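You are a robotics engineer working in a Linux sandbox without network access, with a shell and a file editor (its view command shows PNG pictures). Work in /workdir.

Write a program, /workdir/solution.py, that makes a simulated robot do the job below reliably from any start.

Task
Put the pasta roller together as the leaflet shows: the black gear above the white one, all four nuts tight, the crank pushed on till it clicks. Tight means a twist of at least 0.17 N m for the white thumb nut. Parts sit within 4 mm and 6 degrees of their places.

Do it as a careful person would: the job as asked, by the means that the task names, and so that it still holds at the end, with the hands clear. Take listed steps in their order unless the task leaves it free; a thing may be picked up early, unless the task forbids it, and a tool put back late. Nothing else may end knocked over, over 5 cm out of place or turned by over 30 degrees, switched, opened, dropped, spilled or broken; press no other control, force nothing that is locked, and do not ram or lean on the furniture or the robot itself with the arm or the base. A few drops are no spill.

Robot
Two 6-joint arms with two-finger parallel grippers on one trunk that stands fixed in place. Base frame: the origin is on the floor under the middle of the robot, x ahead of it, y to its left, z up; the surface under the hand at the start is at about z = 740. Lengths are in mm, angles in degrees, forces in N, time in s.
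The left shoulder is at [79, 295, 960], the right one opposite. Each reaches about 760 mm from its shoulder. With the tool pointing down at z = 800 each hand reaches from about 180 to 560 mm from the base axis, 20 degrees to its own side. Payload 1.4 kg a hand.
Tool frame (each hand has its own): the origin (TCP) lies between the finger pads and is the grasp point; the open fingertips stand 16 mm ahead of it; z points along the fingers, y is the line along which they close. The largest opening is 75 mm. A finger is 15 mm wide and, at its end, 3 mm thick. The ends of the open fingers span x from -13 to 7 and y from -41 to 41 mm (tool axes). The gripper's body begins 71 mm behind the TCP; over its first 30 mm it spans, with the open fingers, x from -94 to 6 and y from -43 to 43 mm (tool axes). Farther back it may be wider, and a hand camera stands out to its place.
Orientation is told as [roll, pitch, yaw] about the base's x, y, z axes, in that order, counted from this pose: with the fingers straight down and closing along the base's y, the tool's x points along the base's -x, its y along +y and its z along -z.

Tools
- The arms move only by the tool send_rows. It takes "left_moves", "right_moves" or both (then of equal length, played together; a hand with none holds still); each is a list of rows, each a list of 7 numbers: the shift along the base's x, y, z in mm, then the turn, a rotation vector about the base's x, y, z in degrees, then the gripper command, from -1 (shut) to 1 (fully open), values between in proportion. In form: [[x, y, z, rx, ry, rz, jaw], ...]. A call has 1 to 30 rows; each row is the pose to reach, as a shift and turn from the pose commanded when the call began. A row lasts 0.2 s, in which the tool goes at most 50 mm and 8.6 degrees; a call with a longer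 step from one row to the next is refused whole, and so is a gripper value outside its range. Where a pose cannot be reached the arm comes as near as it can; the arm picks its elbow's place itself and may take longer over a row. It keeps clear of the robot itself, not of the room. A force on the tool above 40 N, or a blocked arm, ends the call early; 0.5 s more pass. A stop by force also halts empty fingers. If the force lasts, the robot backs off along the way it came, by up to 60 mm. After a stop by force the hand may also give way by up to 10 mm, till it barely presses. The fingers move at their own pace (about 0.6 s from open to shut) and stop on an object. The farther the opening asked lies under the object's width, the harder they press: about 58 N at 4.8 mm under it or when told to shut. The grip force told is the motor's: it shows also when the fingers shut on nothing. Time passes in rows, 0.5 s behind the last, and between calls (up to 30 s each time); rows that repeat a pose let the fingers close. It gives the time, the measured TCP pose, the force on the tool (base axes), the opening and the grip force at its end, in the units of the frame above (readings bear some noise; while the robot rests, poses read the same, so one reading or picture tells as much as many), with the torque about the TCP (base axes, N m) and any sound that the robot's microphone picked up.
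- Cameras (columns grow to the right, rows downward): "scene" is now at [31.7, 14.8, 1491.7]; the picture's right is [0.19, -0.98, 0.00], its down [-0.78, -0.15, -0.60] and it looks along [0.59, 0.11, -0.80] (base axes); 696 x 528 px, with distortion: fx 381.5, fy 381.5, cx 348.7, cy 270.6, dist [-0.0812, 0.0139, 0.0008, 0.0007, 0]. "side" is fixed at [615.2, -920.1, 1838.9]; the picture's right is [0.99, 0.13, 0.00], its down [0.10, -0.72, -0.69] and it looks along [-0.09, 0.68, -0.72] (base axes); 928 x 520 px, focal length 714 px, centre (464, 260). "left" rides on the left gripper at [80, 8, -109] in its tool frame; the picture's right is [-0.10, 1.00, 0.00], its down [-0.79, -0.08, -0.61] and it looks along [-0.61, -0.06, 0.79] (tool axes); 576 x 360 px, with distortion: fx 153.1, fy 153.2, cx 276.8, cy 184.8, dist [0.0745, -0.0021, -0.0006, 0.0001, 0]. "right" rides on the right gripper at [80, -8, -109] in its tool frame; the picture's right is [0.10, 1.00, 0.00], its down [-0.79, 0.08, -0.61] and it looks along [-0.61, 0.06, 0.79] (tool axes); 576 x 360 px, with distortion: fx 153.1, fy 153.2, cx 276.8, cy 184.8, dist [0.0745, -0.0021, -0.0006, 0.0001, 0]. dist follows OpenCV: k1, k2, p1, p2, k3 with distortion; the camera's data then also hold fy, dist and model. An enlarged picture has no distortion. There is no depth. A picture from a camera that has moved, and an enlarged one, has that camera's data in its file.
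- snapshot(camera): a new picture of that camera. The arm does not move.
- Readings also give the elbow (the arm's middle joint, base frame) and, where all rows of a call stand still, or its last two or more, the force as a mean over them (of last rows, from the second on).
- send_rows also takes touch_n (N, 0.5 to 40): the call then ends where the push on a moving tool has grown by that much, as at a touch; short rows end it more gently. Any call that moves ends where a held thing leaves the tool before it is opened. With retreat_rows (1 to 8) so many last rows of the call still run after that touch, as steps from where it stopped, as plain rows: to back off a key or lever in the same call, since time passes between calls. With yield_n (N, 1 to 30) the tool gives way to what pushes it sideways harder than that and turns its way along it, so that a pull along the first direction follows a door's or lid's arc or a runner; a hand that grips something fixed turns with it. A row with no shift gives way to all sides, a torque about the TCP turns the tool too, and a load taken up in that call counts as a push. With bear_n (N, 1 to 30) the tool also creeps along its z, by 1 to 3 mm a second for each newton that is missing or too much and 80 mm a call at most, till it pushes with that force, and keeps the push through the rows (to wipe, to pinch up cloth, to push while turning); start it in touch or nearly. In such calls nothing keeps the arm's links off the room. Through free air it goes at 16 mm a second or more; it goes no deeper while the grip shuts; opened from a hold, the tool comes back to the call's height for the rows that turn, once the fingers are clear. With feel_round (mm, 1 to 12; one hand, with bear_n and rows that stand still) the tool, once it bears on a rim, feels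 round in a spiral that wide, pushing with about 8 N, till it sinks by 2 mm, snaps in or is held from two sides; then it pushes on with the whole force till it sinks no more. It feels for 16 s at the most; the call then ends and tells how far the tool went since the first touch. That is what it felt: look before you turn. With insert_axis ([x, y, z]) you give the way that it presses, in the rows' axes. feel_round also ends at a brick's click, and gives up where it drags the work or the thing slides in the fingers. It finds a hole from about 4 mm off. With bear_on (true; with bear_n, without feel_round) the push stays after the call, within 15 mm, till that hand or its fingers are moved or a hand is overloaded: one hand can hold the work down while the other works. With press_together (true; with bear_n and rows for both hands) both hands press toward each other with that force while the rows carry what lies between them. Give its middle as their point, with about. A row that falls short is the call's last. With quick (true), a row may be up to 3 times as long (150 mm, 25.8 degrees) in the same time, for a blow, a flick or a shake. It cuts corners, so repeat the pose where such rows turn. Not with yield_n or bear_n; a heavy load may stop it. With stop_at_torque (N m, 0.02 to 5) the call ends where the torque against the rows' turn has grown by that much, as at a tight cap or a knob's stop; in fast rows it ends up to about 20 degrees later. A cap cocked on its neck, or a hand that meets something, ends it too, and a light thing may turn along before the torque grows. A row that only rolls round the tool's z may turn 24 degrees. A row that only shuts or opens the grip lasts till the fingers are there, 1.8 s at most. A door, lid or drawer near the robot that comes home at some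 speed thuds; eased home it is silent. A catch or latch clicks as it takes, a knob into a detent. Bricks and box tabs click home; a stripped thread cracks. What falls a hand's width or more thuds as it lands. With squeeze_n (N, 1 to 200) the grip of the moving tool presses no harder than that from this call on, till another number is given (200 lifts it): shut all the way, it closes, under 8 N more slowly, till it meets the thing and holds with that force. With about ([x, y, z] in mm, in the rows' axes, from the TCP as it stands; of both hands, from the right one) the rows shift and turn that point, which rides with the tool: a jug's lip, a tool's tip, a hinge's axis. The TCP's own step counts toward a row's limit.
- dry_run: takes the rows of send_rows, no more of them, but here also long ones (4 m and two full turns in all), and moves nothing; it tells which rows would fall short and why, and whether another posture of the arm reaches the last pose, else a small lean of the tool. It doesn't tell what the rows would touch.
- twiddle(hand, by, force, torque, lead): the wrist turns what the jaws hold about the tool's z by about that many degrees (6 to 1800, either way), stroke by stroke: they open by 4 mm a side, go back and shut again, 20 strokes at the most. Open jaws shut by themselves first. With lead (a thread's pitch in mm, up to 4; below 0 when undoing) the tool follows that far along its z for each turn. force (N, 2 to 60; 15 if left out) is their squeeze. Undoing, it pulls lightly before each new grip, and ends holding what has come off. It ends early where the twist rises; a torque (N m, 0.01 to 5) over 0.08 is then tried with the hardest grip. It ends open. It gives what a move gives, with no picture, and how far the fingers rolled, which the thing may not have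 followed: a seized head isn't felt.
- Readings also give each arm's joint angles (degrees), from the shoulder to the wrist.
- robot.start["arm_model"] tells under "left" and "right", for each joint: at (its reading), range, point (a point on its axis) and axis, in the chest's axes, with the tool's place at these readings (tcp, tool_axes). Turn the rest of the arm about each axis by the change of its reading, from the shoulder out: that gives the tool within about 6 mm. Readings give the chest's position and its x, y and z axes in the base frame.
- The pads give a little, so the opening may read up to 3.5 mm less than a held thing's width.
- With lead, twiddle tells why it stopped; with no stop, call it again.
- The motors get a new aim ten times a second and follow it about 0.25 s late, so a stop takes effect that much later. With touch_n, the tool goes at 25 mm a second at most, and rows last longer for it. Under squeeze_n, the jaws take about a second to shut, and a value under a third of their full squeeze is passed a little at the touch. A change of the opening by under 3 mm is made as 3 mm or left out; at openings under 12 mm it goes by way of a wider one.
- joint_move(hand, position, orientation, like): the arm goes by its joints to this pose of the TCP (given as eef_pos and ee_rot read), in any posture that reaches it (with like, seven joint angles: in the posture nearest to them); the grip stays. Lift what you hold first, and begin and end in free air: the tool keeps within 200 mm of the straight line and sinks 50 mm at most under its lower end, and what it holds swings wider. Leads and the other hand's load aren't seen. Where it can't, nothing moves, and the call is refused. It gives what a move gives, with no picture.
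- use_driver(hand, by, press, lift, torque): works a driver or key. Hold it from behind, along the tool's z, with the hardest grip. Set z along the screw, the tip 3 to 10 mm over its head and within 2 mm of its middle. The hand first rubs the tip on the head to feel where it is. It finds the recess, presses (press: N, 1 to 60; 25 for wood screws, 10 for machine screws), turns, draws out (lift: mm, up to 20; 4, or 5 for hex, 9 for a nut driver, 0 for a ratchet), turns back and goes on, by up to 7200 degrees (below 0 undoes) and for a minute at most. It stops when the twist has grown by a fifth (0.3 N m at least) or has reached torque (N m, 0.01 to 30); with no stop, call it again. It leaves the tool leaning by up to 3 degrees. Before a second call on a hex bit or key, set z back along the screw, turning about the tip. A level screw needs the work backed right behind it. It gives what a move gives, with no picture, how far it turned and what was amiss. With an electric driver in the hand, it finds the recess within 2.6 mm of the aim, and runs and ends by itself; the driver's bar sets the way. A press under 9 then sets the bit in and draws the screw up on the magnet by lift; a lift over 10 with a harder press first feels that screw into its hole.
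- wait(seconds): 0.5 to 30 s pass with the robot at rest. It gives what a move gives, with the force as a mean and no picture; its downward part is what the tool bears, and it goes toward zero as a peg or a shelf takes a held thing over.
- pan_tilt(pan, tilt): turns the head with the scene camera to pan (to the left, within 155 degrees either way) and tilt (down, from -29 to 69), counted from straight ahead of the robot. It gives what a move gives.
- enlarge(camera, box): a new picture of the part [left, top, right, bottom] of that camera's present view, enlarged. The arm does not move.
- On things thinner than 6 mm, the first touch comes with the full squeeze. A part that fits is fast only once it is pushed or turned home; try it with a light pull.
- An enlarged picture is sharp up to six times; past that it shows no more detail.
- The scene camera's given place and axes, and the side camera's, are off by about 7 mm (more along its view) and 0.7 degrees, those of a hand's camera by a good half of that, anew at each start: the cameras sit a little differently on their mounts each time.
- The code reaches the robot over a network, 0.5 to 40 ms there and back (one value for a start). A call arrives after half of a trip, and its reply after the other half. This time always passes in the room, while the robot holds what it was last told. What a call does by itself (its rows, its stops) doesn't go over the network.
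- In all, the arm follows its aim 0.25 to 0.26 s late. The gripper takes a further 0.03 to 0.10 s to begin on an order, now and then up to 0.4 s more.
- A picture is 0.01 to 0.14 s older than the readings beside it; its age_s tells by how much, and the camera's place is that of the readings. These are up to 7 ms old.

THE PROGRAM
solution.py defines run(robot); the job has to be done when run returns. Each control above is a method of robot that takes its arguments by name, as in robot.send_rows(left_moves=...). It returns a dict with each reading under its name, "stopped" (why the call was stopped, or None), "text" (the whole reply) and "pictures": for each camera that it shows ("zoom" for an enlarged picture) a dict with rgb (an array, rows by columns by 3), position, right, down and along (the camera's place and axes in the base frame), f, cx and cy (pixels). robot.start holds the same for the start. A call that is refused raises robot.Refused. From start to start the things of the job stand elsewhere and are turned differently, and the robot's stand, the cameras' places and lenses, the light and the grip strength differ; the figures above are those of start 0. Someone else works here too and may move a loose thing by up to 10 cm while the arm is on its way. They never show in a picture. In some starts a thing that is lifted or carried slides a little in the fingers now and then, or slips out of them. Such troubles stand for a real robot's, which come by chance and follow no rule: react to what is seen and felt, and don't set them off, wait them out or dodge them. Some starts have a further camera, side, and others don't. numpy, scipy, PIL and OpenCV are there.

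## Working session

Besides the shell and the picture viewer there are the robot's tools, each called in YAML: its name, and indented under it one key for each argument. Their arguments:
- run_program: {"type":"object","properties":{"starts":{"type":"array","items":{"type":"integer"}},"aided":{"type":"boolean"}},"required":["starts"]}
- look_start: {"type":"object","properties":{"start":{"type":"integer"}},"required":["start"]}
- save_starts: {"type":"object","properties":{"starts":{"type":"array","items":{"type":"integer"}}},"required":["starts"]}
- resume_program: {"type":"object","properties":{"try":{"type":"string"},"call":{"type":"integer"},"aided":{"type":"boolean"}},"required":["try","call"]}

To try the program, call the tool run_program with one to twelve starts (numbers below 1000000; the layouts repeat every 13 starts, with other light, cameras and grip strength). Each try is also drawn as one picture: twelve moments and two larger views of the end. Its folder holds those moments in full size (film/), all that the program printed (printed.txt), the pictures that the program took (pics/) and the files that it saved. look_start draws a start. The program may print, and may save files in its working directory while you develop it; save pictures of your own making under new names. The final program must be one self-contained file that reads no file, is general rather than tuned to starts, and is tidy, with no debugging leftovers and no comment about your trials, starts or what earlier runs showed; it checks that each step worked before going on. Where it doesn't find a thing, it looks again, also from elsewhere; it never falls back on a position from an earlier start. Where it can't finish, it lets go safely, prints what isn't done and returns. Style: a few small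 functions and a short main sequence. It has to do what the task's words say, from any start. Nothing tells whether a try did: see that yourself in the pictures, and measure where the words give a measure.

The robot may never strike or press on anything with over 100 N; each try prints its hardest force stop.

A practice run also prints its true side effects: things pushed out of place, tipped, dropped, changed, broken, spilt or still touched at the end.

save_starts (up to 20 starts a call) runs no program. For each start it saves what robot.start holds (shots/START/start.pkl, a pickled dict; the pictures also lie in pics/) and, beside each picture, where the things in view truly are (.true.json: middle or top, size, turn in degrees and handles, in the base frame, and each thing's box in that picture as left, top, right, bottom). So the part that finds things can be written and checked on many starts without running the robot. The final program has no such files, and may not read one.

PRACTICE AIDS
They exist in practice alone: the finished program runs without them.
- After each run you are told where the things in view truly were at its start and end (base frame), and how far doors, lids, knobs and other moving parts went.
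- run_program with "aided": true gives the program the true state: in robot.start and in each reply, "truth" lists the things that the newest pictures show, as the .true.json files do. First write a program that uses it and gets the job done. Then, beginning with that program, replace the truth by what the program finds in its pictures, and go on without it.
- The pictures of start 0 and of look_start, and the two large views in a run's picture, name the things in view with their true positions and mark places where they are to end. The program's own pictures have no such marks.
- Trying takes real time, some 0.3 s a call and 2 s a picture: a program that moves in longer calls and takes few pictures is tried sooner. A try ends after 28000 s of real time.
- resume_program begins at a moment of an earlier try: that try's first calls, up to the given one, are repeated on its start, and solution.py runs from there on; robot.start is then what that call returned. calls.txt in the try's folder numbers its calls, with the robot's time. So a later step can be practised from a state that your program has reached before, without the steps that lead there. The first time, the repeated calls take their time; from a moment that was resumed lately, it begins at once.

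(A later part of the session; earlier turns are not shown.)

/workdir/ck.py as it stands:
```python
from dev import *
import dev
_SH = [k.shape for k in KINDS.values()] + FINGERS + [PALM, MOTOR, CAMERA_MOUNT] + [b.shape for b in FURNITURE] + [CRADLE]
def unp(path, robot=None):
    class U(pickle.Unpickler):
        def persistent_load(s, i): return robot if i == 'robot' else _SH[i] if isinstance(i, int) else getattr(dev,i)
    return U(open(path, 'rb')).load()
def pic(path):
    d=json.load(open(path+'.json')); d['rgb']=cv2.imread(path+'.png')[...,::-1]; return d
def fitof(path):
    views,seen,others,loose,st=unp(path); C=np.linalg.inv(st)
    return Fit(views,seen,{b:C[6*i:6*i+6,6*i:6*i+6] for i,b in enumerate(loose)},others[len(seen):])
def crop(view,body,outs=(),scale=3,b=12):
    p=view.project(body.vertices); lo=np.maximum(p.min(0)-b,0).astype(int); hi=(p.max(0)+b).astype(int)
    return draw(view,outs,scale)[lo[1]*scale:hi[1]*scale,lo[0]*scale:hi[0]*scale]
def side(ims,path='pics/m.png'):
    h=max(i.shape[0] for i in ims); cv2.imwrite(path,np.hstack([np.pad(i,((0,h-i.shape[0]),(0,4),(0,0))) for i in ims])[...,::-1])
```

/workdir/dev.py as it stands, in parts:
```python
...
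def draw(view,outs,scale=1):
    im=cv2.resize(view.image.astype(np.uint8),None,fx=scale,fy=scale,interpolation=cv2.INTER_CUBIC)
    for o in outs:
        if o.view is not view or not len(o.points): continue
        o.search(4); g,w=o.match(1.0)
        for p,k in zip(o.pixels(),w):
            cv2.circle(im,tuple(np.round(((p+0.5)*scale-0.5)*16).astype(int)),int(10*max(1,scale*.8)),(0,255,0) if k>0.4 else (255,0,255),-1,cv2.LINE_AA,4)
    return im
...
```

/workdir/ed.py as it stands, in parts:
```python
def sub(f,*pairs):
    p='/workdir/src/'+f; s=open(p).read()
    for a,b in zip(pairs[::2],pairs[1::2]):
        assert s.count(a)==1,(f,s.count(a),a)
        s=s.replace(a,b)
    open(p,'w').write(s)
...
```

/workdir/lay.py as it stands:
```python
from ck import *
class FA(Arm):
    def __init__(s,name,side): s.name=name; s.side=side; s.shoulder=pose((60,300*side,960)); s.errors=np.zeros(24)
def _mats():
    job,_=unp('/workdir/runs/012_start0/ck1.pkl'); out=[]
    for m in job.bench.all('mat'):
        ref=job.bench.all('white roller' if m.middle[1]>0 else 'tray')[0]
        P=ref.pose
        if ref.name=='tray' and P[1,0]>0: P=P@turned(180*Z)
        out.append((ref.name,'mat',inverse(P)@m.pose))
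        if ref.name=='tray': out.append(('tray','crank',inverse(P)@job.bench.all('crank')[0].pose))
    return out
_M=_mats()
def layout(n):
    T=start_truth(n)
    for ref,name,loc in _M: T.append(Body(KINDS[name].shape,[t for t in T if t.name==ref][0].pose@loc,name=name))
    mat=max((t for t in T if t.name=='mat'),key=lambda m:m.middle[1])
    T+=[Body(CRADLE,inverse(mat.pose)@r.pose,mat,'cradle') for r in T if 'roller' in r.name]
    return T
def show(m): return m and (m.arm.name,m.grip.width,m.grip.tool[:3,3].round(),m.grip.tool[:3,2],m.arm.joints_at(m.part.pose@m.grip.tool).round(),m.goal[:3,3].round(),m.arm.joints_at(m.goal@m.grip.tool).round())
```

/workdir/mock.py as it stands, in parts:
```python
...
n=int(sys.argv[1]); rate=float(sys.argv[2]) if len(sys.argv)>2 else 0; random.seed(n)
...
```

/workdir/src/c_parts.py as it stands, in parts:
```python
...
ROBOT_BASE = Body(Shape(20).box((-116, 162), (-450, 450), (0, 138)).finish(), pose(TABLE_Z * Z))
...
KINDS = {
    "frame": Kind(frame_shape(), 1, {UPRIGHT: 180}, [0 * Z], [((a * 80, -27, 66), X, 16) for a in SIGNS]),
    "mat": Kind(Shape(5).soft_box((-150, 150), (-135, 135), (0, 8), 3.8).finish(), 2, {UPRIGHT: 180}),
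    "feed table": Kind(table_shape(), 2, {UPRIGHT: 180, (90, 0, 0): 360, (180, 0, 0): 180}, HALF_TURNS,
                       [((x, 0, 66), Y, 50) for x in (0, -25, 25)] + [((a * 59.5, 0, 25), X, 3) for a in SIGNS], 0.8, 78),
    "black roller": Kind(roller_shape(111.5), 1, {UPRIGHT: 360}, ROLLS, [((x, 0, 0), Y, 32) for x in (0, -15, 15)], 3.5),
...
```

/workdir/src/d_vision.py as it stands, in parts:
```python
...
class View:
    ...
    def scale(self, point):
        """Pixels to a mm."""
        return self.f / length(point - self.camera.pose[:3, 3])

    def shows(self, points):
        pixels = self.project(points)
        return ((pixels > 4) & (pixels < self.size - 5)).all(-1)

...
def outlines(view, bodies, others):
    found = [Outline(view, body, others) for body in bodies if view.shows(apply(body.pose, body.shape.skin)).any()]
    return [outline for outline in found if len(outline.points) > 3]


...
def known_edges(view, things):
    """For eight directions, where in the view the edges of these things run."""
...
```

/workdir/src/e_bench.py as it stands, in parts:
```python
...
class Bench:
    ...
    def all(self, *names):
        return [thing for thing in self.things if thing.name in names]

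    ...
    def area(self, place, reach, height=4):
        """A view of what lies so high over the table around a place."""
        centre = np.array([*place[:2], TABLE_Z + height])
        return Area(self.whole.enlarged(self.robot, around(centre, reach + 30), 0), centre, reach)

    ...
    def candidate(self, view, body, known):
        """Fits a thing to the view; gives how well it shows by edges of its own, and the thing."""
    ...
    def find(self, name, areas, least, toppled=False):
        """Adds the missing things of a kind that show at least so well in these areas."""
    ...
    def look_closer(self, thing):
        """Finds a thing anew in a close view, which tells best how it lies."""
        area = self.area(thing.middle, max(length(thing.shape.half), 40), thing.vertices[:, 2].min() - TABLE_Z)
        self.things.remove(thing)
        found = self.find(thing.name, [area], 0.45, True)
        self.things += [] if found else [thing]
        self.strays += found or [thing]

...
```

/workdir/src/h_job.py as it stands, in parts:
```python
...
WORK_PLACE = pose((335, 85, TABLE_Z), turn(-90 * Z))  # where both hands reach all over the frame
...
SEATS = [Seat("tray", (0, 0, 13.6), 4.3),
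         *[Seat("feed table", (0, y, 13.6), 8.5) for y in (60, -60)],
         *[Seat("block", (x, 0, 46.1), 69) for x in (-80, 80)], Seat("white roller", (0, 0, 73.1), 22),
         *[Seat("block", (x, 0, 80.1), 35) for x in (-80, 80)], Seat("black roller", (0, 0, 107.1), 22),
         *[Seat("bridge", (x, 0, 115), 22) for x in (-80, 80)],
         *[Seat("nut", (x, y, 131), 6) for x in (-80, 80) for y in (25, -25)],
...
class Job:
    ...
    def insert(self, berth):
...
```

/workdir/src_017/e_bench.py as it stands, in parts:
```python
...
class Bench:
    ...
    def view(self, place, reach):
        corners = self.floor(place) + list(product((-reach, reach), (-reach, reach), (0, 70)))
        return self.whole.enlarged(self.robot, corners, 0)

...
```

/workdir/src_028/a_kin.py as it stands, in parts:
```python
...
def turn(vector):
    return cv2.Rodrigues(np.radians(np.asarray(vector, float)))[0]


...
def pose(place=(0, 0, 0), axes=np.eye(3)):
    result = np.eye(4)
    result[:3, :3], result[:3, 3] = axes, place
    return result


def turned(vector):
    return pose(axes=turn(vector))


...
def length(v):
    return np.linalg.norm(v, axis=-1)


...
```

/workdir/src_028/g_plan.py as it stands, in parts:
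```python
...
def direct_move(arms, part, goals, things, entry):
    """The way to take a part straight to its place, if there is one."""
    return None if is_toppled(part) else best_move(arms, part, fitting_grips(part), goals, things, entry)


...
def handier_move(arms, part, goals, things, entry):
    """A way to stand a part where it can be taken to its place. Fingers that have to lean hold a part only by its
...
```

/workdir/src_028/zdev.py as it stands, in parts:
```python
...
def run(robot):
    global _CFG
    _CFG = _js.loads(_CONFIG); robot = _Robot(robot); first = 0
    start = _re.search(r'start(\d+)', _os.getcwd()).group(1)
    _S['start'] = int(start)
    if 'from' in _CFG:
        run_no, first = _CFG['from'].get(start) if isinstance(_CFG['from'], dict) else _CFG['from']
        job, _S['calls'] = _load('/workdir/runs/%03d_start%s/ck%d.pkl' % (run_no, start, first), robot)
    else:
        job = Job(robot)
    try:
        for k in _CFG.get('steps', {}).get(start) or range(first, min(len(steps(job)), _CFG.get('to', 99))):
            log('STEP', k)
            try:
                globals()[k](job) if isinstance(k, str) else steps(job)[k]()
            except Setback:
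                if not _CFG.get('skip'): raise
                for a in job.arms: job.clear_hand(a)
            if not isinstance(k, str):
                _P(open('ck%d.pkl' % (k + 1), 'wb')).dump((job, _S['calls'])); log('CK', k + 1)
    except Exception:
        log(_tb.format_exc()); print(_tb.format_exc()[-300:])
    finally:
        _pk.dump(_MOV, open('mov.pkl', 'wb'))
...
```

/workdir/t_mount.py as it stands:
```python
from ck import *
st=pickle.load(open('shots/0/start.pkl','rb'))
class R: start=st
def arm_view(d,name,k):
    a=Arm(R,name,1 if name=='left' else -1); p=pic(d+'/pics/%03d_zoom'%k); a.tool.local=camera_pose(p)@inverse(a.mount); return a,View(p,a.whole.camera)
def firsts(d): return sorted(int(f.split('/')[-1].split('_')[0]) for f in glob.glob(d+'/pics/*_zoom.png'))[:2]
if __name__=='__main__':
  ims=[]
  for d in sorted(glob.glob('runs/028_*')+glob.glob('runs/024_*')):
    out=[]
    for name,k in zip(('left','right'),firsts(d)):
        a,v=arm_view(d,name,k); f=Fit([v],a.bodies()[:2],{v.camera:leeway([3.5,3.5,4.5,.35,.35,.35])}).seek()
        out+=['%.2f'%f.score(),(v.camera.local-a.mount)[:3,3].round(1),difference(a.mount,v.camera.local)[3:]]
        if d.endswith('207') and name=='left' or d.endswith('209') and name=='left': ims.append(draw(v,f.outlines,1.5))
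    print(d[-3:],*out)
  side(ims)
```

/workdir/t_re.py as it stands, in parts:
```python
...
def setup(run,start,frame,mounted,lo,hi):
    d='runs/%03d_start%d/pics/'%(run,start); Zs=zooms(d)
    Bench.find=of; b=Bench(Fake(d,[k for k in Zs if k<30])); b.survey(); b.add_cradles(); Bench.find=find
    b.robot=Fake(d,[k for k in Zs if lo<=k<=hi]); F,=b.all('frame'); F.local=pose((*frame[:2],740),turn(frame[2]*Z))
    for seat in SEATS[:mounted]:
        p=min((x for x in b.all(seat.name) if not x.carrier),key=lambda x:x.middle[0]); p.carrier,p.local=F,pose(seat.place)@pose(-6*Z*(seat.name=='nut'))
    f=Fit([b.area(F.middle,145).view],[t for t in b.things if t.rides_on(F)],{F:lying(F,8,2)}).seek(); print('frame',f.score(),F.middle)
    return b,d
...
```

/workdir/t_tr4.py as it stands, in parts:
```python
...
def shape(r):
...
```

```bash
cd /workdir && cat > /tmp/a2.py <<'E'
import sys; sys.path.insert(0,'/workdir')
from t_re import *
b,d=setup(28,208,(346,83,-92),0,100,121)
t,=b.all('tray'); b.things.remove(t)
a=b.area((302,-92),145); t,=b.find('tray',[a],.57,True)
c=b.area(t.middle,max(length(t.shape.half),40),0)
print(c.view.shows(t.vertices).mean(), c.view.scale(t.middle), a.view.scale(t.middle))
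side([draw(v,outlines(v,[t,ROBOT_BASE],[ROBOT_BASE]),1.2) for v in (a.view,c.view)])
import pickle
print(t.pose.round(2))
from t_mount import arm_view
arms=[arm_view('runs/028_start208',n,None)[0] for n in ()]
E
time python /tmp/a2.py; cat t_plan.py | head -40
```

```text
frame 0.8445493870651654 [345.75  90.98 808.52]
tray 0.57 66*[ 197 -120] z1 31[ 221 -106] z1
1.0 1.085597596591809 1.085597596591809
[[   0.86   -0.5     0.    196.61]
 [   0.5     0.86   -0.   -120.46]
 [  -0.      0.      1.    740.  ]
 [   0.      0.      0.      1.  ]]
from lay import *
arms=[FA("left",1),FA("right",-1)]
for n in map(int,sys.argv[1:]):
    T=layout(n); F=[t for t in T if t.name=='frame'][0]; F.local=WORK_PLACE; print('start',n)
    for seat in SEATS:
        goals=[F.pose@pose(seat.place)@turned(tw) for tw in KINDS[seat.name].twins]; t=time.time()
        p=min((x for x in T if x.name==seat.name and not x.carrier),key=lambda x:x.middle[0])
        for k in range(3):
            if m:=direct_move(arms,p,goals,T,F.pose[:3,:3]@seat.axes@(seat.depth*Z)): print(' ',seat.name,*show(m),'%.1fs'%(time.time()-t)); p.local=m.goal; p.put_on(F); break
            if m:=handier_move(arms,p,goals,T,F.pose[:3,:3]@seat.axes@(seat.depth*Z)): print('   stage',*show(m)); p.local=m.goal
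            else:
                a=arms[int(p.middle[1]<0)]; tool,o=rake_pose(a,p); pull=rake_pull(a,p,o,T); p.local=pose(pull)@p.local; print('   rake',tilt_of(tool),length(pull),length((p.middle-a.shoulder[:3,3])[:2]),clearance([p],[t for t in T if t.name=='cradle']))
real	0m34.868s
user	0m38.948s
sys	0m0.336s
```

View /workdir/pics/m.png

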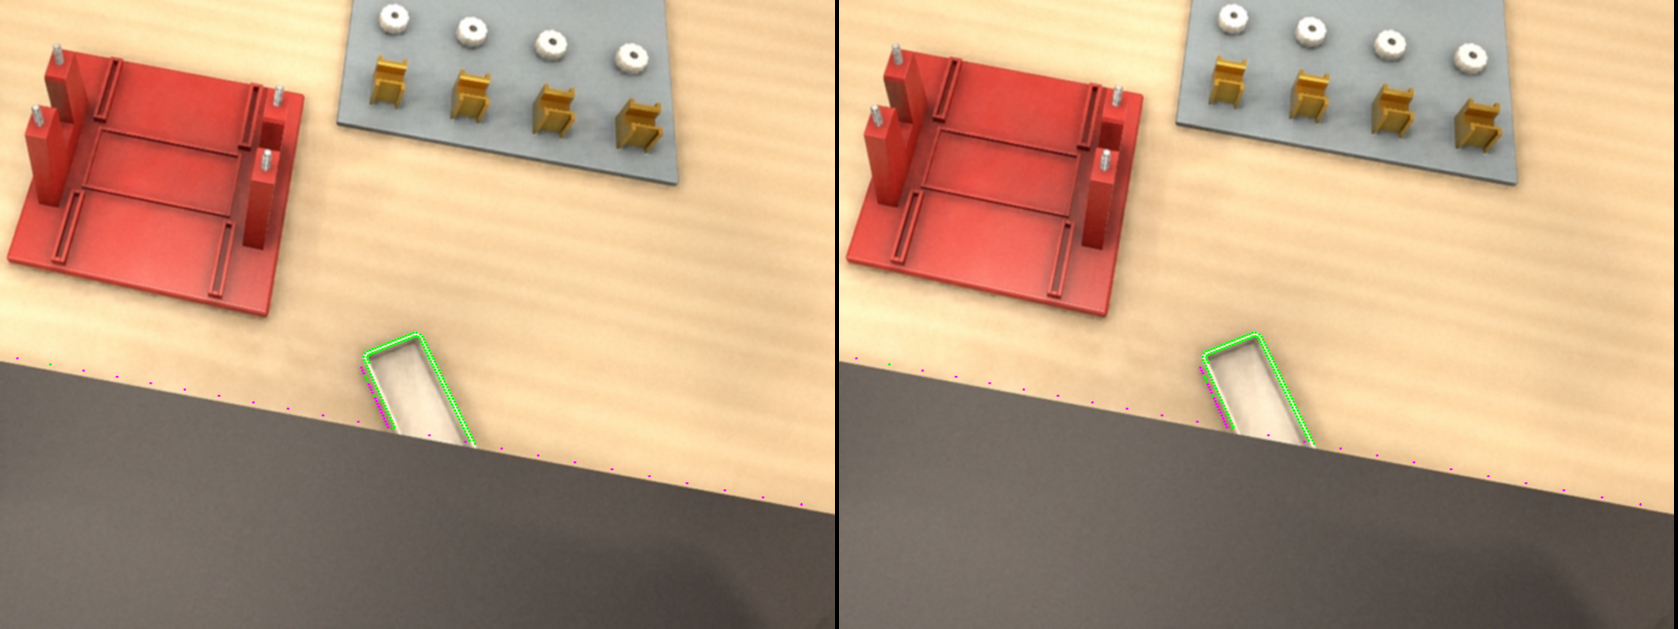

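```bash
cd /workdir && python - <<'E'
from ed import *
sub('e_bench.py','''        found = self.find(thing.name, [area], 0.45, True)
''','''        score, _ = self.candidate(area.view, thing, known_edges(area.view, self.things))
        found = self.find(thing.name, [area], max(score, 0.45), True)
''')
E
python build.py; cat lay.py; cat > /tmp/c.py <<'E'
import sys; sys.path.insert(0,'/workdir')
from lay import *
arms=[FA("left",1),FA("right",-1)]
T=layout(0); F=[t for t in T if t.name=='frame'][0]; F.local=WORK_PLACE
seat=SEATS[0]; goals=[F.pose@pose(seat.place)@turned(tw) for tw in KINDS[seat.name].twins]
p,=[t for t in T if t.name=='tray']; p.local=pose((197,-120,740),turn(30*Z))
m=direct_move(arms,p,goals,T,seat.depth*Z); print('direct',m and show(m))
m=handier_move(arms,p,goals,T,seat.depth*Z); print('handy',m and show(m))
for name,seat in (('nut',SEATS[11]),('block',SEATS[3]),('bridge',SEATS[9])):
  goals=[F.pose@pose(seat.place)@turned(tw) for tw in KINDS[seat.name].twins]
  p=[t for t in T if t.name==name][0]; old=p.local
  for x in (205,220,235,250):
    p.local=pose((x,-100,740),turn(30*Z)); t=time.time()
    m=direct_move(arms,p,goals,T,seat.depth*Z); h=None if m else handier_move(arms,p,goals,T,seat.depth*Z); print(name,x,'direct',m and show(m),'handy',h and show(h),'%.0fs'%(time.time()-t))
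  p.local=old
E
time python /tmp/c.py
```

```text
1774 lines
from ck import *
class FA(Arm):
    def __init__(s,name,side): s.name=name; s.side=side; s.shoulder=pose((60,300*side,960)); s.errors=np.zeros(24)
def _mats():
    job,_=unp('/workdir/runs/012_start0/ck1.pkl'); out=[]
    for m in job.bench.all('mat'):
        ref=job.bench.all('white roller' if m.middle[1]>0 else 'tray')[0]
        P=ref.pose
        if ref.name=='tray' and P[1,0]>0: P=P@turned(180*Z)
        out.append((ref.name,'mat',inverse(P)@m.pose))
        if ref.name=='tray': out.append(('tray','crank',inverse(P)@job.bench.all('crank')[0].pose))
    return out
_M=_mats()
def layout(n):
    T=start_truth(n)
    for ref,name,loc in _M: T.append(Body(KINDS[name].shape,[t for t in T if t.name==ref][0].pose@loc,name=name))
    mat=max((t for t in T if t.name=='mat'),key=lambda m:m.middle[1])
    T+=[Body(CRADLE,inverse(mat.pose)@r.pose,mat,'cradle') for r in T if 'roller' in r.name]
    return T
def show(m): return m and (m.arm.name,m.grip.width,m.grip.tool[:3,3].round(),m.grip.tool[:3,2],m.arm.joints_at(m.part.pose@m.grip.tool).round(),m.goal[:3,3].round(),m.arm.joints_at(m.goal@m.grip.tool).round())
direct None
handy ('right', 2, array([54., -1., 26.]), array([ 0.  ,  0.1 , -0.99]), array([ 35.,  21., 137.,  21.,   6., -95.]), array([302., -92., 740.]), array([ 30.,  37., 108.,  34.,   6., -90.]))
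nut 205 direct None handy ('right', 23.5, array([ 3., -0., 21.]), array([-0.31,  0.  , -0.95]), array([ 47.,  40., 111.,  46.,   5., -17.]), array([302., -92., 740.]), array([ 23.,  33., 123.,  26.,  18., -83.])) 5s
nut 220 direct None handy None 103s
nut 235 direct None handy ('right', 23.5, array([-1., -3., 21.]), array([ 0.06,  0.32, -0.95]), array([ 44.,  20., 138.,  14.,  17.,  46.]), array([302., -92., 740.]), array([ 38.,  32., 116.,  35.,  19.,  84.])) 10s
nut 250 direct ('left', 23.5, array([ 0.,  0., 22.]), array([-0., -0., -1.]), array([-67.,  60.,  65.,  55.,  -0., -23.]), array([360., 165., 871.]), array([-18.,  21., 100.,  59.,   0.,  48.])) handy None 0s
block 205 direct None handy ('right', 28, array([ 1.,  0., 30.]), array([-0.1 ,  0.  , -0.99]), array([ 49.,  28., 124.,  34.,   2., -19.]), array([302., -92., 740.]), array([ 29.,  28., 124.,  28.,   6., -89.])) 3s
block 220 direct None handy ('right', 28, array([ 2.,  2., 33.]), array([-0.2 , -0.21, -0.96]), array([ 52.,  38., 110.,  48.,  -7., -22.]), array([302., -92., 740.]), array([ 27.,  38., 109.,  46.,  11., -84.])) 10s
block 235 direct ('left', 23, array([ 0., -1., 34.]), array([ 0.  ,  0.1 , -0.99]), array([-66.,  66.,  51.,  69.,  -1.,   6.]), array([335., 165., 786.]), array([-22.,  31., 104.,  50.,  -2.,  22.])) handy None 0s
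block 250 direct ('left', 23, array([ 0., -1., 34.]), array([ 0.  ,  0.1 , -0.99]), array([-64.,  68.,  47.,  71.,  -0.,   4.]), array([335., 165., 786.]), array([-22.,  31., 104.,  50.,  -2.,  22.])) handy None 0s
bridge 205 direct None handy None 31s
bridge 220 direct None handy None 30s
bridge 235 direct None handy None 30s
bridge 250 direct ('left', 18, array([  0., -27.,  18.]), array([ 0.,  0., -1.]), array([-64.,  70.,  47.,  64.,  -0.,   4.]), array([335., 165., 855.]), array([-21.,  26.,  98.,  56.,  -0.,  21.])) handy None 0s
real	3m52.140s
user	3m51.710s
sys	0m0.556s
```

```bash
cd /workdir; (timeout 240 python mock.py 4 2>&1 | tail -5) & (timeout 240 python t_survey.py s 200 2>&1 | tail -15); wait; python - <<'E'
import ast,re
s=open('/workdir/solution.py').read(); t=ast.parse(s)
names=[n.name for n in ast.walk(t) if isinstance(n,(ast.FunctionDef,ast.ClassDef))]+[x.id for n in t.body if isinstance(n,ast.Assign) for tg in n.targets for x in ast.walk(tg) if isinstance(x,ast.Name)]+[a.asname or a.name for n in t.body if isinstance(n,(ast.Import,ast.ImportFrom)) for a in n.names]
print([n for n in names if len(re.findall(r'\b'+n+r'\b',s))<2], s.count('print('), max(map(len,s.splitlines())))
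E
```

```text
200 35s | fra 73/41#6 M[24, 10] mat 82/66#12 fee 71/56#1 bla 73/40#0 whi 71/41#1 tra 78/38#0 cra 74/29#0 bri 85/45#1 blo 76/32#3 nut 80/39#3
calls 635 pics 80 time 999
[] 1 138
```

```bash
cd /workdir && cp solution.py final_029.py && rm -rf src_029 && cp -r src src_029 && head -30 solution.py
```

```text
"""Puts the pasta roller together, in the order of the leaflet.

The head's camera finds the parts by their edges. The hands' cameras measure where each hand truly is and how
a part sits in it. Lengths are in mm and angles in degrees; a pose is a 4 x 4 matrix.
"""
from collections import namedtuple
from contextlib import suppress
from functools import cached_property, lru_cache, partial
from itertools import combinations, product

import cv2
import numpy as np
from scipy.linalg import block_diag
from scipy.ndimage import maximum_filter
from scipy.spatial import ConvexHull
from scipy.spatial.transform import Rotation

X, Y, Z = np.eye(3)
SIGNS = (-1, 1)
TABLE_Z = 740


class Setback(Exception):
    """A step did not work, and may be tried again."""


# ---------------------------------------------------------------- poses

def turn(vector):
    return cv2.Rodrigues(np.radians(np.asarray(vector, float)))[0]
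```

run_program:
  starts: [300,301,302,303,304,305,306,307,308,309]

```text
start 300: the program ran to its end; ended at 1331 s after 680 calls; force stops 0; side effects: none; picture: runs/029_start300/film.png
truly, at the start (base frame, mm): red roller frame middle [535.0, 151.0, 808.0], turned -74.0 degrees; white-geared roller middle [434.0, 436.0, 770.0], turned 0.0 degrees; feed table middle [580.0, 490.0, 785.0], turned -90.0 degrees; bridge plate middle [580.0, 355.0, 753.0], turned 0.0 degrees; black-geared roller middle [504.0, 426.0, 770.0], turned 0.0 degrees; feed table middle [668.0, 490.0, 785.0], turned -90.0 degrees; bridge plate middle [660.0, 355.0, 753.0], turned 0.0 degrees; brass bearing block middle [427.0, -78.0, 765.0], turned -86.0 degrees; brass bearing block middle [431.0, -144.0, 765.0], turned -86.0 degrees; brass bearing block middle [435.0, -210.0, 765.0], turned -86.0 degrees; brass bearing block middle [439.0, -275.0, 765.0], turned -86.0 degrees; flour tray middle [589.0, -107.0, 758.0], turned -86.0 degrees; white thumb nut middle [494.0, -74.0, 756.0], turned 94.0 degrees; white thumb nut middle [498.0, -140.0, 756.0], turned 94.0 degrees; white thumb nut middle [502.0, -205.0, 756.0], turned 94.0 degrees; white thumb nut middle [506.0, -271.0, 756.0], turned 94.0 degrees
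truly, at the end (base frame, mm): red roller frame middle [330.0, 85.0, 808.0], turned -89.0 degrees; white-geared roller middle [329.0, 93.0, 812.0], turned 1.0 degrees; feed table middle [389.0, 86.0, 789.0], turned 91.0 degrees; bridge plate middle [330.0, 164.0, 859.0], turned 91.0 degrees; black-geared roller middle [330.0, 84.0, 846.0], turned -179.0 degrees; feed table middle [270.0, 84.0, 789.0], turned 90.0 degrees; bridge plate middle [332.0, 6.0, 859.0], turned -89.0 degrees; brass bearing block middle [329.0, 166.0, 802.0], turned -89.0 degrees; brass bearing block middle [331.0, 5.0, 802.0], turned -89.0 degrees; brass bearing block middle [329.0, 166.0, 836.0], turned 91.0 degrees; brass bearing block middle [331.0, 5.0, 836.0], turned -89.0 degrees; flour tray middle [329.0, 86.0, 762.0], turned 91.0 degrees; white thumb nut middle [354.0, 165.0, 872.0], turned 36.0 degrees; white thumb nut middle [304.0, 165.0, 872.0], turned 94.0 degrees; white thumb nut middle [356.0, 5.0, 872.0], turned -61.0 degrees; white thumb nut middle [306.0, 5.0, 872.0], turned -75.0 degrees

start 301: the program ran to its end; ended at 1337 s after 701 calls; force stops 0; side effects: none; picture: runs/029_start301/film.png
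truly, at the start (base frame, mm): red roller frame middle [535.0, 105.0, 808.0], turned -68.0 degrees; white-geared roller middle [425.0, 419.0, 770.0], turned -2.0 degrees; feed table middle [573.0, 469.0, 785.0], turned -92.0 degrees; bridge plate middle [568.0, 334.0, 753.0], turned -2.0 degrees; black-geared roller middle [495.0, 408.0, 770.0], turned -2.0 degrees; feed table middle [661.0, 465.0, 785.0], turned -92.0 degrees; bridge plate middle [648.0, 331.0, 753.0], turned -2.0 degrees; brass bearing block middle [435.0, -91.0, 765.0], turned -90.0 degrees; brass bearing block middle [435.0, -157.0, 765.0], turned -90.0 degrees; brass bearing block middle [435.0, -223.0, 765.0], turned -90.0 degrees; brass bearing block middle [435.0, -289.0, 765.0], turned -90.0 degrees; flour tray middle [595.0, -130.0, 758.0], turned -90.0 degrees; white thumb nut middle [502.0, -91.0, 756.0], turned 90.0 degrees; white thumb nut middle [502.0, -157.0, 756.0], turned 90.0 degrees; white thumb nut middle [502.0, -223.0, 756.0], turned 90.0 degrees; white thumb nut middle [502.0, -289.0, 756.0], turned 90.0 degrees
truly, at the end (base frame, mm): red roller frame middle [350.0, 78.0, 808.0], turned -93.0 degrees; white-geared roller middle [349.0, 85.0, 812.0], turned -3.0 degrees; feed table middle [409.0, 74.0, 789.0], turned -93.0 degrees; bridge plate middle [355.0, 158.0, 859.0], turned 87.0 degrees; black-geared roller middle [350.0, 76.0, 846.0], turned 177.0 degrees; feed table middle [290.0, 80.0, 789.0], turned -93.0 degrees; bridge plate middle [345.0, -2.0, 859.0], turned -93.0 degrees; brass bearing block middle [346.0, -3.0, 836.0], turned -93.0 degrees; brass bearing block middle [354.0, 158.0, 836.0], turned 87.0 degrees; brass bearing block middle [345.0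, -3.0, 802.0], turned -93.0 degrees; brass bearing block middle [353.0, 158.0, 802.0], turned -93.0 degrees; flour tray middle [349.0, 78.0, 762.0], turned 87.0 degrees; white thumb nut middle [321.0, -1.0, 872.0], turned -98.0 degrees; white thumb nut middle [371.0, -4.0, 872.0], turned 84.0 degrees; white thumb nut middle [329.0, 159.0, 872.0], turned -82.0 degrees; white thumb nut middle [379.0, 156.0, 872.0], turned 122.0 degrees

start 302: the program ran to its end; ended at 1394 s after 733 calls; force stops 0; side effects: none; picture: runs/029_start302/film.png
truly, at the start (base frame, mm): red roller frame middle [562.0, 82.0, 808.0], turned -90.0 degrees; white-geared roller middle [432.0, 402.0, 770.0], turned -6.0 degrees; feed table middle [583.0, 442.0, 785.0], turned -96.0 degrees; bridge plate middle [569.0, 308.0, 753.0], turned -6.0 degrees; black-geared roller middle [501.0, 386.0, 770.0], turned -6.0 degrees; feed table middle [670.0, 433.0, 785.0], turned -96.0 degrees; bridge plate middle [648.0, 300.0, 753.0], turned -6.0 degrees; brass bearing block middle [444.0, -71.0, 765.0], turned -91.0 degrees; brass bearing block middle [443.0, -137.0, 765.0], turned -91.0 degrees; brass bearing block middle [442.0, -203.0, 765.0], turned -91.0 degrees; brass bearing block middle [442.0, -269.0, 765.0], turned -91.0 degrees; flour tray middle [603.0, -112.0, 758.0], turned -91.0 degrees; white thumb nut middle [511.0, -72.0, 756.0], turned 89.0 degrees; white thumb nut middle [510.0, -138.0, 756.0], turned 89.0 degrees; white thumb nut middle [509.0, -204.0, 756.0], turned 89.0 degrees; white thumb nut middle [509.0, -270.0, 756.0], turned 89.0 degrees
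truly, at the end (base frame, mm): red roller frame middle [343.0, 80.0, 808.0], turned -87.0 degrees; white-geared roller middle [341.0, 87.0, 812.0], turned 3.0 degrees; feed table middle [402.0, 83.0, 789.0], turned -87.0 degrees; bridge plate middle [338.0, 159.0, 859.0], turned 93.0 degrees; black-geared roller middle [343.0, 79.0, 846.0], turned -177.0 degrees; feed table middle [282.0, 77.0, 789.0], turned 93.0 degrees; bridge plate middle [347.0, 0.0, 859.0], turned 93.0 degrees; brass bearing block middle [346.0, -1.0, 836.0], turned -87.0 degrees; brass bearing block middle [339.0, 160.0, 836.0], turned -87.0 degrees; brass bearing block middle [346.0, -1.0, 802.0], turned -87.0 degrees; brass bearing block middle [339.0, 160.0, 802.0], turned -87.0 degrees; flour tray middle [342.0, 80.0, 762.0], turned 93.0 degrees; white thumb nut middle [321.0, -1.0, 872.0], turned 110.0 degrees; white thumb nut middle [371.0, 1.0, 872.0], turned -65.0 degrees; white thumb nut middle [314.0, 158.0, 872.0], turned 28.0 degrees; white thumb nut middle [364.0, 161.0, 872.0], turned -26.0 degrees

start 303: the program ran to its end; ended at 1479 s after 764 calls; force stops 0; side effects: none; picture: runs/029_start303/film.png
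truly, at the start (base frame, mm): red roller frame middle [512.0, 124.0, 808.0], turned -112.0 degrees; white-geared roller middle [439.0, 424.0, 770.0], turned -1.0 degrees; feed table middle [585.0, 476.0, 785.0], turned -91.0 degrees; bridge plate middle [584.0, 341.0, 753.0], turned -1.0 degrees; black-geared roller middle [509.0, 414.0, 770.0], turned -1.0 degrees; feed table middle [673.0, 475.0, 785.0], turned -91.0 degrees; bridge plate middle [664.0, 340.0, 753.0], turned -1.0 degrees; brass bearing block middle [425.0, -80.0, 765.0], turned -91.0 degrees; brass bearing block middle [424.0, -146.0, 765.0], turned -91.0 degrees; brass bearing block middle [423.0, -212.0, 765.0], turned -91.0 degrees; brass bearing block middle [422.0, -278.0, 765.0], turned -91.0 degrees; flour tray middle [584.0, -121.0, 758.0], turned -91.0 degrees; white thumb nut middle [492.0, -81.0, 756.0], turned 89.0 degrees; white thumb nut middle [491.0, -147.0, 756.0], turned 89.0 degrees; white thumb nut middle [490.0, -213.0, 756.0], turned 89.0 degrees; white thumb nut middle [489.0, -279.0, 756.0], turned 89.0 degrees
truly, at the end (base frame, mm): red roller frame middle [339.0, 88.0, 808.0], turned -85.0 degrees; white-geared roller middle [337.0, 96.0, 812.0], turned 5.0 degrees; feed table middle [399.0, 93.0, 789.0], turned 94.0 degrees; bridge plate middle [332.0, 168.0, 859.0], turned 95.0 degrees; black-geared roller middle [339.0, 87.0, 846.0], turned -175.0 degrees; feed table middle [279.0, 83.0, 789.0], turned 95.0 degrees; bridge plate middle [344.0, 9.0, 859.0], turned 95.0 degrees; brass bearing block middle [345.0, 8.0, 836.0], turned -85.0 degrees; brass bearing block middle [332.0, 169.0, 836.0], turned 95.0 degrees; brass bearing block middle [345.0, 8.0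, 802.0], turned -85.0 degrees; brass bearing block middle [332.0, 169.0, 802.0], turned -85.0 degrees; flour tray middle [338.0, 89.0, 762.0], turned -85.0 degrees; white thumb nut middle [320.0, 7.0, 872.0], turned -97.0 degrees; white thumb nut middle [370.0, 11.0, 872.0], turned -61.0 degrees; white thumb nut middle [307.0, 166.0, 872.0], turned -86.0 degrees; white thumb nut middle [357.0, 170.0, 872.0], turned -23.0 degrees

start 304: the program ran to its end; ended at 1518 s after 766 calls; force stops 0; side effects: none; picture: runs/029_start304/film.png
truly, at the start (base frame, mm): red roller frame middle [538.0, 92.0, 808.0], turned -77.0 degrees; white-geared roller middle [440.0, 429.0, 770.0], turned -2.0 degrees; feed table middle [588.0, 478.0, 785.0], turned -92.0 degrees; bridge plate middle [582.0, 343.0, 753.0], turned -2.0 degrees; black-geared roller middle [510.0, 417.0, 770.0], turned -2.0 degrees; feed table middle [676.0, 474.0, 785.0], turned -92.0 degrees; bridge plate middle [662.0, 339.0, 753.0], turned -2.0 degrees; brass bearing block middle [438.0, -90.0, 765.0], turned -89.0 degrees; brass bearing block middle [440.0, -156.0, 765.0], turned -89.0 degrees; brass bearing block middle [442.0, -222.0, 765.0], turned -89.0 degrees; brass bearing block middle [443.0, -288.0, 765.0], turned -89.0 degrees; flour tray middle [599.0, -125.0, 758.0], turned -89.0 degrees; white thumb nut middle [505.0, -89.0, 756.0], turned 91.0 degrees; white thumb nut middle [507.0, -155.0, 756.0], turned 91.0 degrees; white thumb nut middle [509.0, -221.0, 756.0], turned 91.0 degrees; white thumb nut middle [510.0, -286.0, 756.0], turned 91.0 degrees
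truly, at the end (base frame, mm): red roller frame middle [344.0, 93.0, 808.0], turned -92.0 degrees; white-geared roller middle [343.0, 100.0, 812.0], turned -2.0 degrees; feed table middle [404.0, 91.0, 789.0], turned 88.0 degrees; bridge plate middle [347.0, 173.0, 859.0], turned 88.0 degrees; black-geared roller middle [344.0, 92.0, 846.0], turned 178.0 degrees; feed table middle [283.0, 96.0, 789.0], turned 88.0 degrees; bridge plate middle [340.0, 14.0, 859.0], turned 88.0 degrees; brass bearing block middle [347.0, 173.0, 802.0], turned -92.0 degrees; brass bearing block middle [340.0, 12.0, 802.0], turned -92.0 degrees; brass bearing block middle [347.0, 173.0, 836.0], turned -92.0 degrees; brass bearing block middle [341.0, 12.0, 836.0], turned -92.0 degrees; flour tray middle [343.0, 93.0, 762.0], turned 88.0 degrees; white thumb nut middle [372.0, 172.0, 872.0], turned 89.0 degrees; white thumb nut middle [322.0, 174.0, 872.0], turned 50.0 degrees; white thumb nut middle [366.0, 12.0, 872.0], turned -92.0 degrees; white thumb nut middle [316.0, 14.0, 872.0], turned -78.0 degrees

start 305: the program ran to its end; ended at 1299 s after 690 calls; force stops 0; side effects: none; picture: runs/029_start305/film.png
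truly, at the start (base frame, mm): red roller frame middle [544.0, 92.0, 808.0], turned -102.0 degrees; white-geared roller middle [422.0, 403.0, 770.0], turned 2.0 degrees; feed table middle [567.0, 462.0, 785.0], turned -88.0 degrees; bridge plate middle [570.0, 327.0, 753.0], turned 2.0 degrees; black-geared roller middle [493.0, 396.0, 770.0], turned 2.0 degrees; feed table middle [654.0, 464.0, 785.0], turned -88.0 degrees; bridge plate middle [650.0, 329.0, 753.0], turned 2.0 degrees; brass bearing block middle [435.0, -91.0, 765.0], turned -90.0 degrees; brass bearing block middle [435.0, -157.0, 765.0], turned -90.0 degrees; brass bearing block middle [435.0, -223.0, 765.0], turned -90.0 degrees; brass bearing block middle [435.0, -289.0, 765.0], turned -90.0 degrees; flour tray middle [595.0, -130.0, 758.0], turned -90.0 degrees; white thumb nut middle [502.0, -91.0, 756.0], turned 90.0 degrees; white thumb nut middle [502.0, -157.0, 756.0], turned 90.0 degrees; white thumb nut middle [502.0, -223.0, 756.0], turned 90.0 degrees; white thumb nut middle [502.0, -289.0, 756.0], turned 90.0 degrees
truly, at the end (base frame, mm): red roller frame middle [335.0, 87.0, 808.0], turned -85.0 degrees; white-geared roller middle [334.0, 94.0, 812.0], turned 5.0 degrees; feed table middle [394.0, 92.0, 789.0], turned 95.0 degrees; bridge plate middle [329.0, 167.0, 859.0], turned 95.0 degrees; black-geared roller middle [336.0, 86.0, 846.0], turned -175.0 degrees; feed table middle [275.0, 82.0, 789.0], turned 95.0 degrees; bridge plate middle [341.0, 8.0, 859.0], turned 95.0 degrees; brass bearing block middle [343.0, 7.0, 836.0], turned -85.0 degrees; brass bearing block middle [328.0, 167.0, 836.0], turned 95.0 degrees; brass bearing block middle [342.0, 7.0, 802.0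], turned -85.0 degrees; brass bearing block middle [328.0, 167.0, 802.0], turned -85.0 degrees; flour tray middle [334.0, 87.0, 762.0], turned 95.0 degrees; white thumb nut middle [317.0, 5.0, 872.0], turned -92.0 degrees; white thumb nut middle [367.0, 9.0, 872.0], turned 119.0 degrees; white thumb nut middle [303.0, 164.0, 872.0], turned 36.0 degrees; white thumb nut middle [353.0, 169.0, 872.0], turned 86.0 degrees

start 306: the program ran to its end; ended at 1317 s after 687 calls; force stops 0; side effects: none; picture: runs/029_start306/film.png
truly, at the start (base frame, mm): red roller frame middle [556.0, 130.0, 808.0], turned -86.0 degrees; white-geared roller middle [429.0, 400.0, 770.0], turned 6.0 degrees; feed table middle [568.0, 471.0, 785.0], turned -84.0 degrees; bridge plate middle [583.0, 336.0, 753.0], turned 6.0 degrees; black-geared roller middle [499.0, 399.0, 770.0], turned 6.0 degrees; feed table middle [655.0, 480.0, 785.0], turned -84.0 degrees; bridge plate middle [662.0, 345.0, 753.0], turned 6.0 degrees; brass bearing block middle [426.0, -97.0, 765.0], turned -88.0 degrees; brass bearing block middle [428.0, -163.0, 765.0], turned -88.0 degrees; brass bearing block middle [431.0, -229.0, 765.0], turned -88.0 degrees; brass bearing block middle [433.0, -295.0, 765.0], turned -88.0 degrees; flour tray middle [587.0, -130.0, 758.0], turned -88.0 degrees; white thumb nut middle [493.0, -94.0, 756.0], turned 92.0 degrees; white thumb nut middle [495.0, -160.0, 756.0], turned 92.0 degrees; white thumb nut middle [498.0, -226.0, 756.0], turned 92.0 degrees; white thumb nut middle [500.0, -292.0, 756.0], turned 92.0 degrees
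truly, at the end (base frame, mm): red roller frame middle [334.0, 84.0, 808.0], turned -92.0 degrees; white-geared roller middle [334.0, 90.0, 812.0], turned -2.0 degrees; feed table middle [393.0, 82.0, 789.0], turned 88.0 degrees; bridge plate middle [337.0, 163.0, 859.0], turned 88.0 degrees; black-geared roller middle [335.0, 83.0, 846.0], turned 178.0 degrees; feed table middle [274.0, 86.0, 789.0], turned 88.0 degrees; bridge plate middle [331.0, 5.0, 859.0], turned -92.0 degrees; brass bearing block middle [337.0, 164.0, 802.0], turned -92.0 degrees; brass bearing block middle [331.0, 3.0, 802.0], turned -92.0 degrees; brass bearing block middle [337.0, 164.0, 836.0], turned 88.0 degrees; brass bearing block middle [332.0, 3.0, 836.0], turned -92.0 degrees; flour tray middle [333.0, 84.0, 762.0], turned 88.0 degrees; white thumb nut middle [362.0, 163.0, 872.0], turned -110.0 degrees; white thumb nut middle [312.0, 164.0, 872.0], turned 22.0 degrees; white thumb nut middle [356.0, 3.0, 872.0], turned 121.0 degrees; white thumb nut middle [306.0, 5.0, 872.0], turned -92.0 degrees

start 307: the program ran to its end; ended at 1328 s after 693 calls; force stops 0; side effects: none; picture: runs/029_start307/film.png
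truly, at the start (base frame, mm): red roller frame middle [501.0, 121.0, 808.0], turned -123.0 degrees; white-geared roller middle [434.0, 436.0, 770.0], turned 0.0 degrees; feed table middle [580.0, 490.0, 785.0], turned -90.0 degrees; bridge plate middle [580.0, 355.0, 753.0], turned 0.0 degrees; black-geared roller middle [504.0, 426.0, 770.0], turned 0.0 degrees; feed table middle [668.0, 490.0, 785.0], turned -90.0 degrees; bridge plate middle [660.0, 355.0, 753.0], turned 0.0 degrees; brass bearing block middle [436.0, -92.0, 765.0], turned -90.0 degrees; brass bearing block middle [437.0, -158.0, 765.0], turned -90.0 degrees; brass bearing block middle [437.0, -224.0, 765.0], turned -90.0 degrees; brass bearing block middle [437.0, -290.0, 765.0], turned -90.0 degrees; flour tray middle [597.0, -130.0, 758.0], turned -90.0 degrees; white thumb nut middle [503.0, -91.0, 756.0], turned 90.0 degrees; white thumb nut middle [504.0, -157.0, 756.0], turned 90.0 degrees; white thumb nut middle [504.0, -223.0, 756.0], turned 90.0 degrees; white thumb nut middle [504.0, -289.0, 756.0], turned 90.0 degrees
truly, at the end (base frame, mm): red roller frame middle [340.0, 95.0, 808.0], turned -91.0 degrees; white-geared roller middle [340.0, 102.0, 812.0], turned 179.0 degrees; feed table middle [400.0, 95.0, 789.0], turned 89.0 degrees; bridge plate middle [342.0, 176.0, 859.0], turned 90.0 degrees; black-geared roller middle [340.0, 94.0, 846.0], turned 180.0 degrees; feed table middle [281.0, 95.0, 789.0], turned 90.0 degrees; bridge plate middle [339.0, 14.0, 859.0], turned 89.0 degrees; brass bearing block middle [339.0, 15.0, 836.0], turned -91.0 degrees; brass bearing block middle [341.0, 176.0, 836.0], turned -90.0 degrees; brass bearing block middle [339.0, 15.0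, 802.0], turned -91.0 degrees; brass bearing block middle [341.0, 176.0, 802.0], turned 90.0 degrees; flour tray middle [339.0, 96.0, 762.0], turned 89.0 degrees; white thumb nut middle [314.0, 16.0, 872.0], turned -94.0 degrees; white thumb nut middle [364.0, 15.0, 872.0], turned -97.0 degrees; white thumb nut middle [316.0, 175.0, 872.0], turned -80.0 degrees; white thumb nut middle [366.0, 175.0, 872.0], turned -167.0 degrees

start 308: the program ran to its end; ended at 1355 s after 711 calls; force stops 0; side effects: none; picture: runs/029_start308/film.png
truly, at the start (base frame, mm): red roller frame middle [529.0, 146.0, 808.0], turned -109.0 degrees; white-geared roller middle [430.0, 432.0, 770.0], turned 0.0 degrees; feed table middle [575.0, 487.0, 785.0], turned -90.0 degrees; bridge plate middle [576.0, 352.0, 753.0], turned 0.0 degrees; black-geared roller middle [500.0, 423.0, 770.0], turned 0.0 degrees; feed table middle [663.0, 488.0, 785.0], turned -90.0 degrees; bridge plate middle [656.0, 353.0, 753.0], turned 0.0 degrees; brass bearing block middle [425.0, -83.0, 765.0], turned -90.0 degrees; brass bearing block middle [425.0, -149.0, 765.0], turned -90.0 degrees; brass bearing block middle [424.0, -215.0, 765.0], turned -90.0 degrees; brass bearing block middle [424.0, -281.0, 765.0], turned -90.0 degrees; flour tray middle [585.0, -123.0, 758.0], turned -90.0 degrees; white thumb nut middle [492.0, -84.0, 756.0], turned 90.0 degrees; white thumb nut middle [492.0, -150.0, 756.0], turned 90.0 degrees; white thumb nut middle [491.0, -216.0, 756.0], turned 90.0 degrees; white thumb nut middle [491.0, -282.0, 756.0], turned 90.0 degrees
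truly, at the end (base frame, mm): red roller frame middle [343.0, 82.0, 808.0], turned -85.0 degrees; white-geared roller middle [341.0, 90.0, 812.0], turned 5.0 degrees; feed table middle [403.0, 87.0, 789.0], turned 95.0 degrees; bridge plate middle [336.0, 163.0, 859.0], turned 95.0 degrees; black-geared roller middle [343.0, 81.0, 846.0], turned -175.0 degrees; feed table middle [283.0, 77.0, 789.0], turned 94.0 degrees; bridge plate middle [350.0, 3.0, 859.0], turned 95.0 degrees; brass bearing block middle [350.0, 3.0, 836.0], turned -85.0 degrees; brass bearing block middle [336.0, 162.0, 836.0], turned -85.0 degrees; brass bearing block middle [349.0, 2.0, 802.0], turned -85.0 degrees; brass bearing block middle [336.0, 162.0, 802.0], turned -85.0 degrees; flour tray middle [342.0, 83.0, 762.0], turned -85.0 degrees; white thumb nut middle [325.0, 0.0, 872.0], turned -89.0 degrees; white thumb nut middle [375.0, 5.0, 872.0], turned 116.0 degrees; white thumb nut middle [311.0, 160.0, 872.0], turned -179.0 degrees; white thumb nut middle [361.0, 164.0, 872.0], turned 26.0 degrees

start 309: the program ran to its end; ended at 1518 s after 785 calls; force stops 0; side effects: none; picture: runs/029_start309/film.png
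truly, at the start (base frame, mm): red roller frame middle [567.0, 153.0, 808.0], turned -94.0 degrees; white-geared roller middle [422.0, 421.0, 770.0], turned 3.0 degrees; feed table middle [565.0, 483.0, 785.0], turned -87.0 degrees; bridge plate middle [572.0, 348.0, 753.0], turned 3.0 degrees; black-geared roller middle [492.0, 416.0, 770.0], turned 3.0 degrees; feed table middle [653.0, 488.0, 785.0], turned -87.0 degrees; bridge plate middle [652.0, 352.0, 753.0], turned 3.0 degrees; brass bearing block middle [441.0, -68.0, 765.0], turned -96.0 degrees; brass bearing block middle [434.0, -134.0, 765.0], turned -96.0 degrees; brass bearing block middle [426.0, -199.0, 765.0], turned -96.0 degrees; brass bearing block middle [419.0, -265.0, 765.0], turned -96.0 degrees; flour tray middle [596.0, -124.0, 758.0], turned -96.0 degrees; white thumb nut middle [507.0, -75.0, 756.0], turned 84.0 degrees; white thumb nut middle [500.0, -141.0, 756.0], turned 84.0 degrees; white thumb nut middle [493.0, -207.0, 756.0], turned 84.0 degrees; white thumb nut middle [486.0, -272.0, 756.0], turned 84.0 degrees
truly, at the end (base frame, mm): red roller frame middle [342.0, 89.0, 808.0], turned -92.0 degrees; white-geared roller middle [341.0, 96.0, 812.0], turned -2.0 degrees; feed table middle [402.0, 87.0, 789.0], turned 88.0 degrees; bridge plate middle [345.0, 168.0, 859.0], turned 88.0 degrees; black-geared roller middle [342.0, 88.0, 846.0], turned 178.0 degrees; feed table middle [283.0, 91.0, 789.0], turned 88.0 degrees; bridge plate middle [340.0, 9.0, 859.0], turned 89.0 degrees; brass bearing block middle [339.0, 8.0, 836.0], turned -92.0 degrees; brass bearing block middle [345.0, 169.0, 836.0], turned -92.0 degrees; brass bearing block middle [339.0, 8.0, 802.0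], turned -92.0 degrees; brass bearing block middle [344.0, 169.0, 802.0], turned -92.0 degrees; flour tray middle [341.0, 90.0, 762.0], turned 88.0 degrees; white thumb nut middle [314.0, 10.0, 872.0], turned 165.0 degrees; white thumb nut middle [364.0, 8.0, 872.0], turned -71.0 degrees; white thumb nut middle [320.0, 170.0, 872.0], turned 35.0 degrees; white thumb nut middle [370.0, 168.0, 872.0], turned -84.0 degrees
```

```bash
cd /workdir; for s in 30{0..9}; do echo "== $s printed: $(wc -c < runs/029_start$s/printed.txt) $(cat runs/029_start$s/printed.txt | head -3)"; done; ls runs/029_start300 runs/029_start300/film; sed -n '1,5p' runs/029_start300/calls.txt | cut -c1-300; tail -22 runs/029_start300/calls.txt | cut -c1-260
```

```text
== 300 printed: 0 
== 301 printed: 0 
== 302 printed: 0 
== 303 printed: 0 
== 304 printed: 0 
== 305 printed: 0 
== 306 printed: 0 
== 307 printed: 0 
== 308 printed: 0 
== 309 printed: 0 
runs/029_start300:
calls.txt
film
film.png
pics
printed.txt
solution.py

runs/029_start300/film:
00_0s.png
01_54s.png
02_95s.png
03_142s.png
04_202s.png
05_302s.png
06_467s.png
07_651s.png
08_858s.png
09_1007s.png
10_1179s.png
11_1331s.png
1 0.8 s joint_move
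2 3.6 s send_rows
3 4.6 s wait
4 4.6 s enlarge
5 5.9 s joint_move
659 1293.2 s enlarge
660 1295.5 s send_rows
661 1297.7 s send_rows
662 1298.6 s send_rows
663 1304.6 s send_rows
664 1305.6 s wait
665 1305.7 s enlarge
666 1308.9 s send_rows
667 1310.9 s send_rows
668 1313.7 s send_rows
669 1315.0 s send_rows
670 1316.1 s send_rows
671 1317.1 s send_rows
672 1318.8 s send_rows
673 1320.1 s send_rows
674 1321.4 s send_rows
675 1322.4 s wait
676 1323.2 s joint_move
677 1325.1 s send_rows
678 1326.2 s wait
679 1326.9 s joint_move
680 1331.2 s send_rows
```

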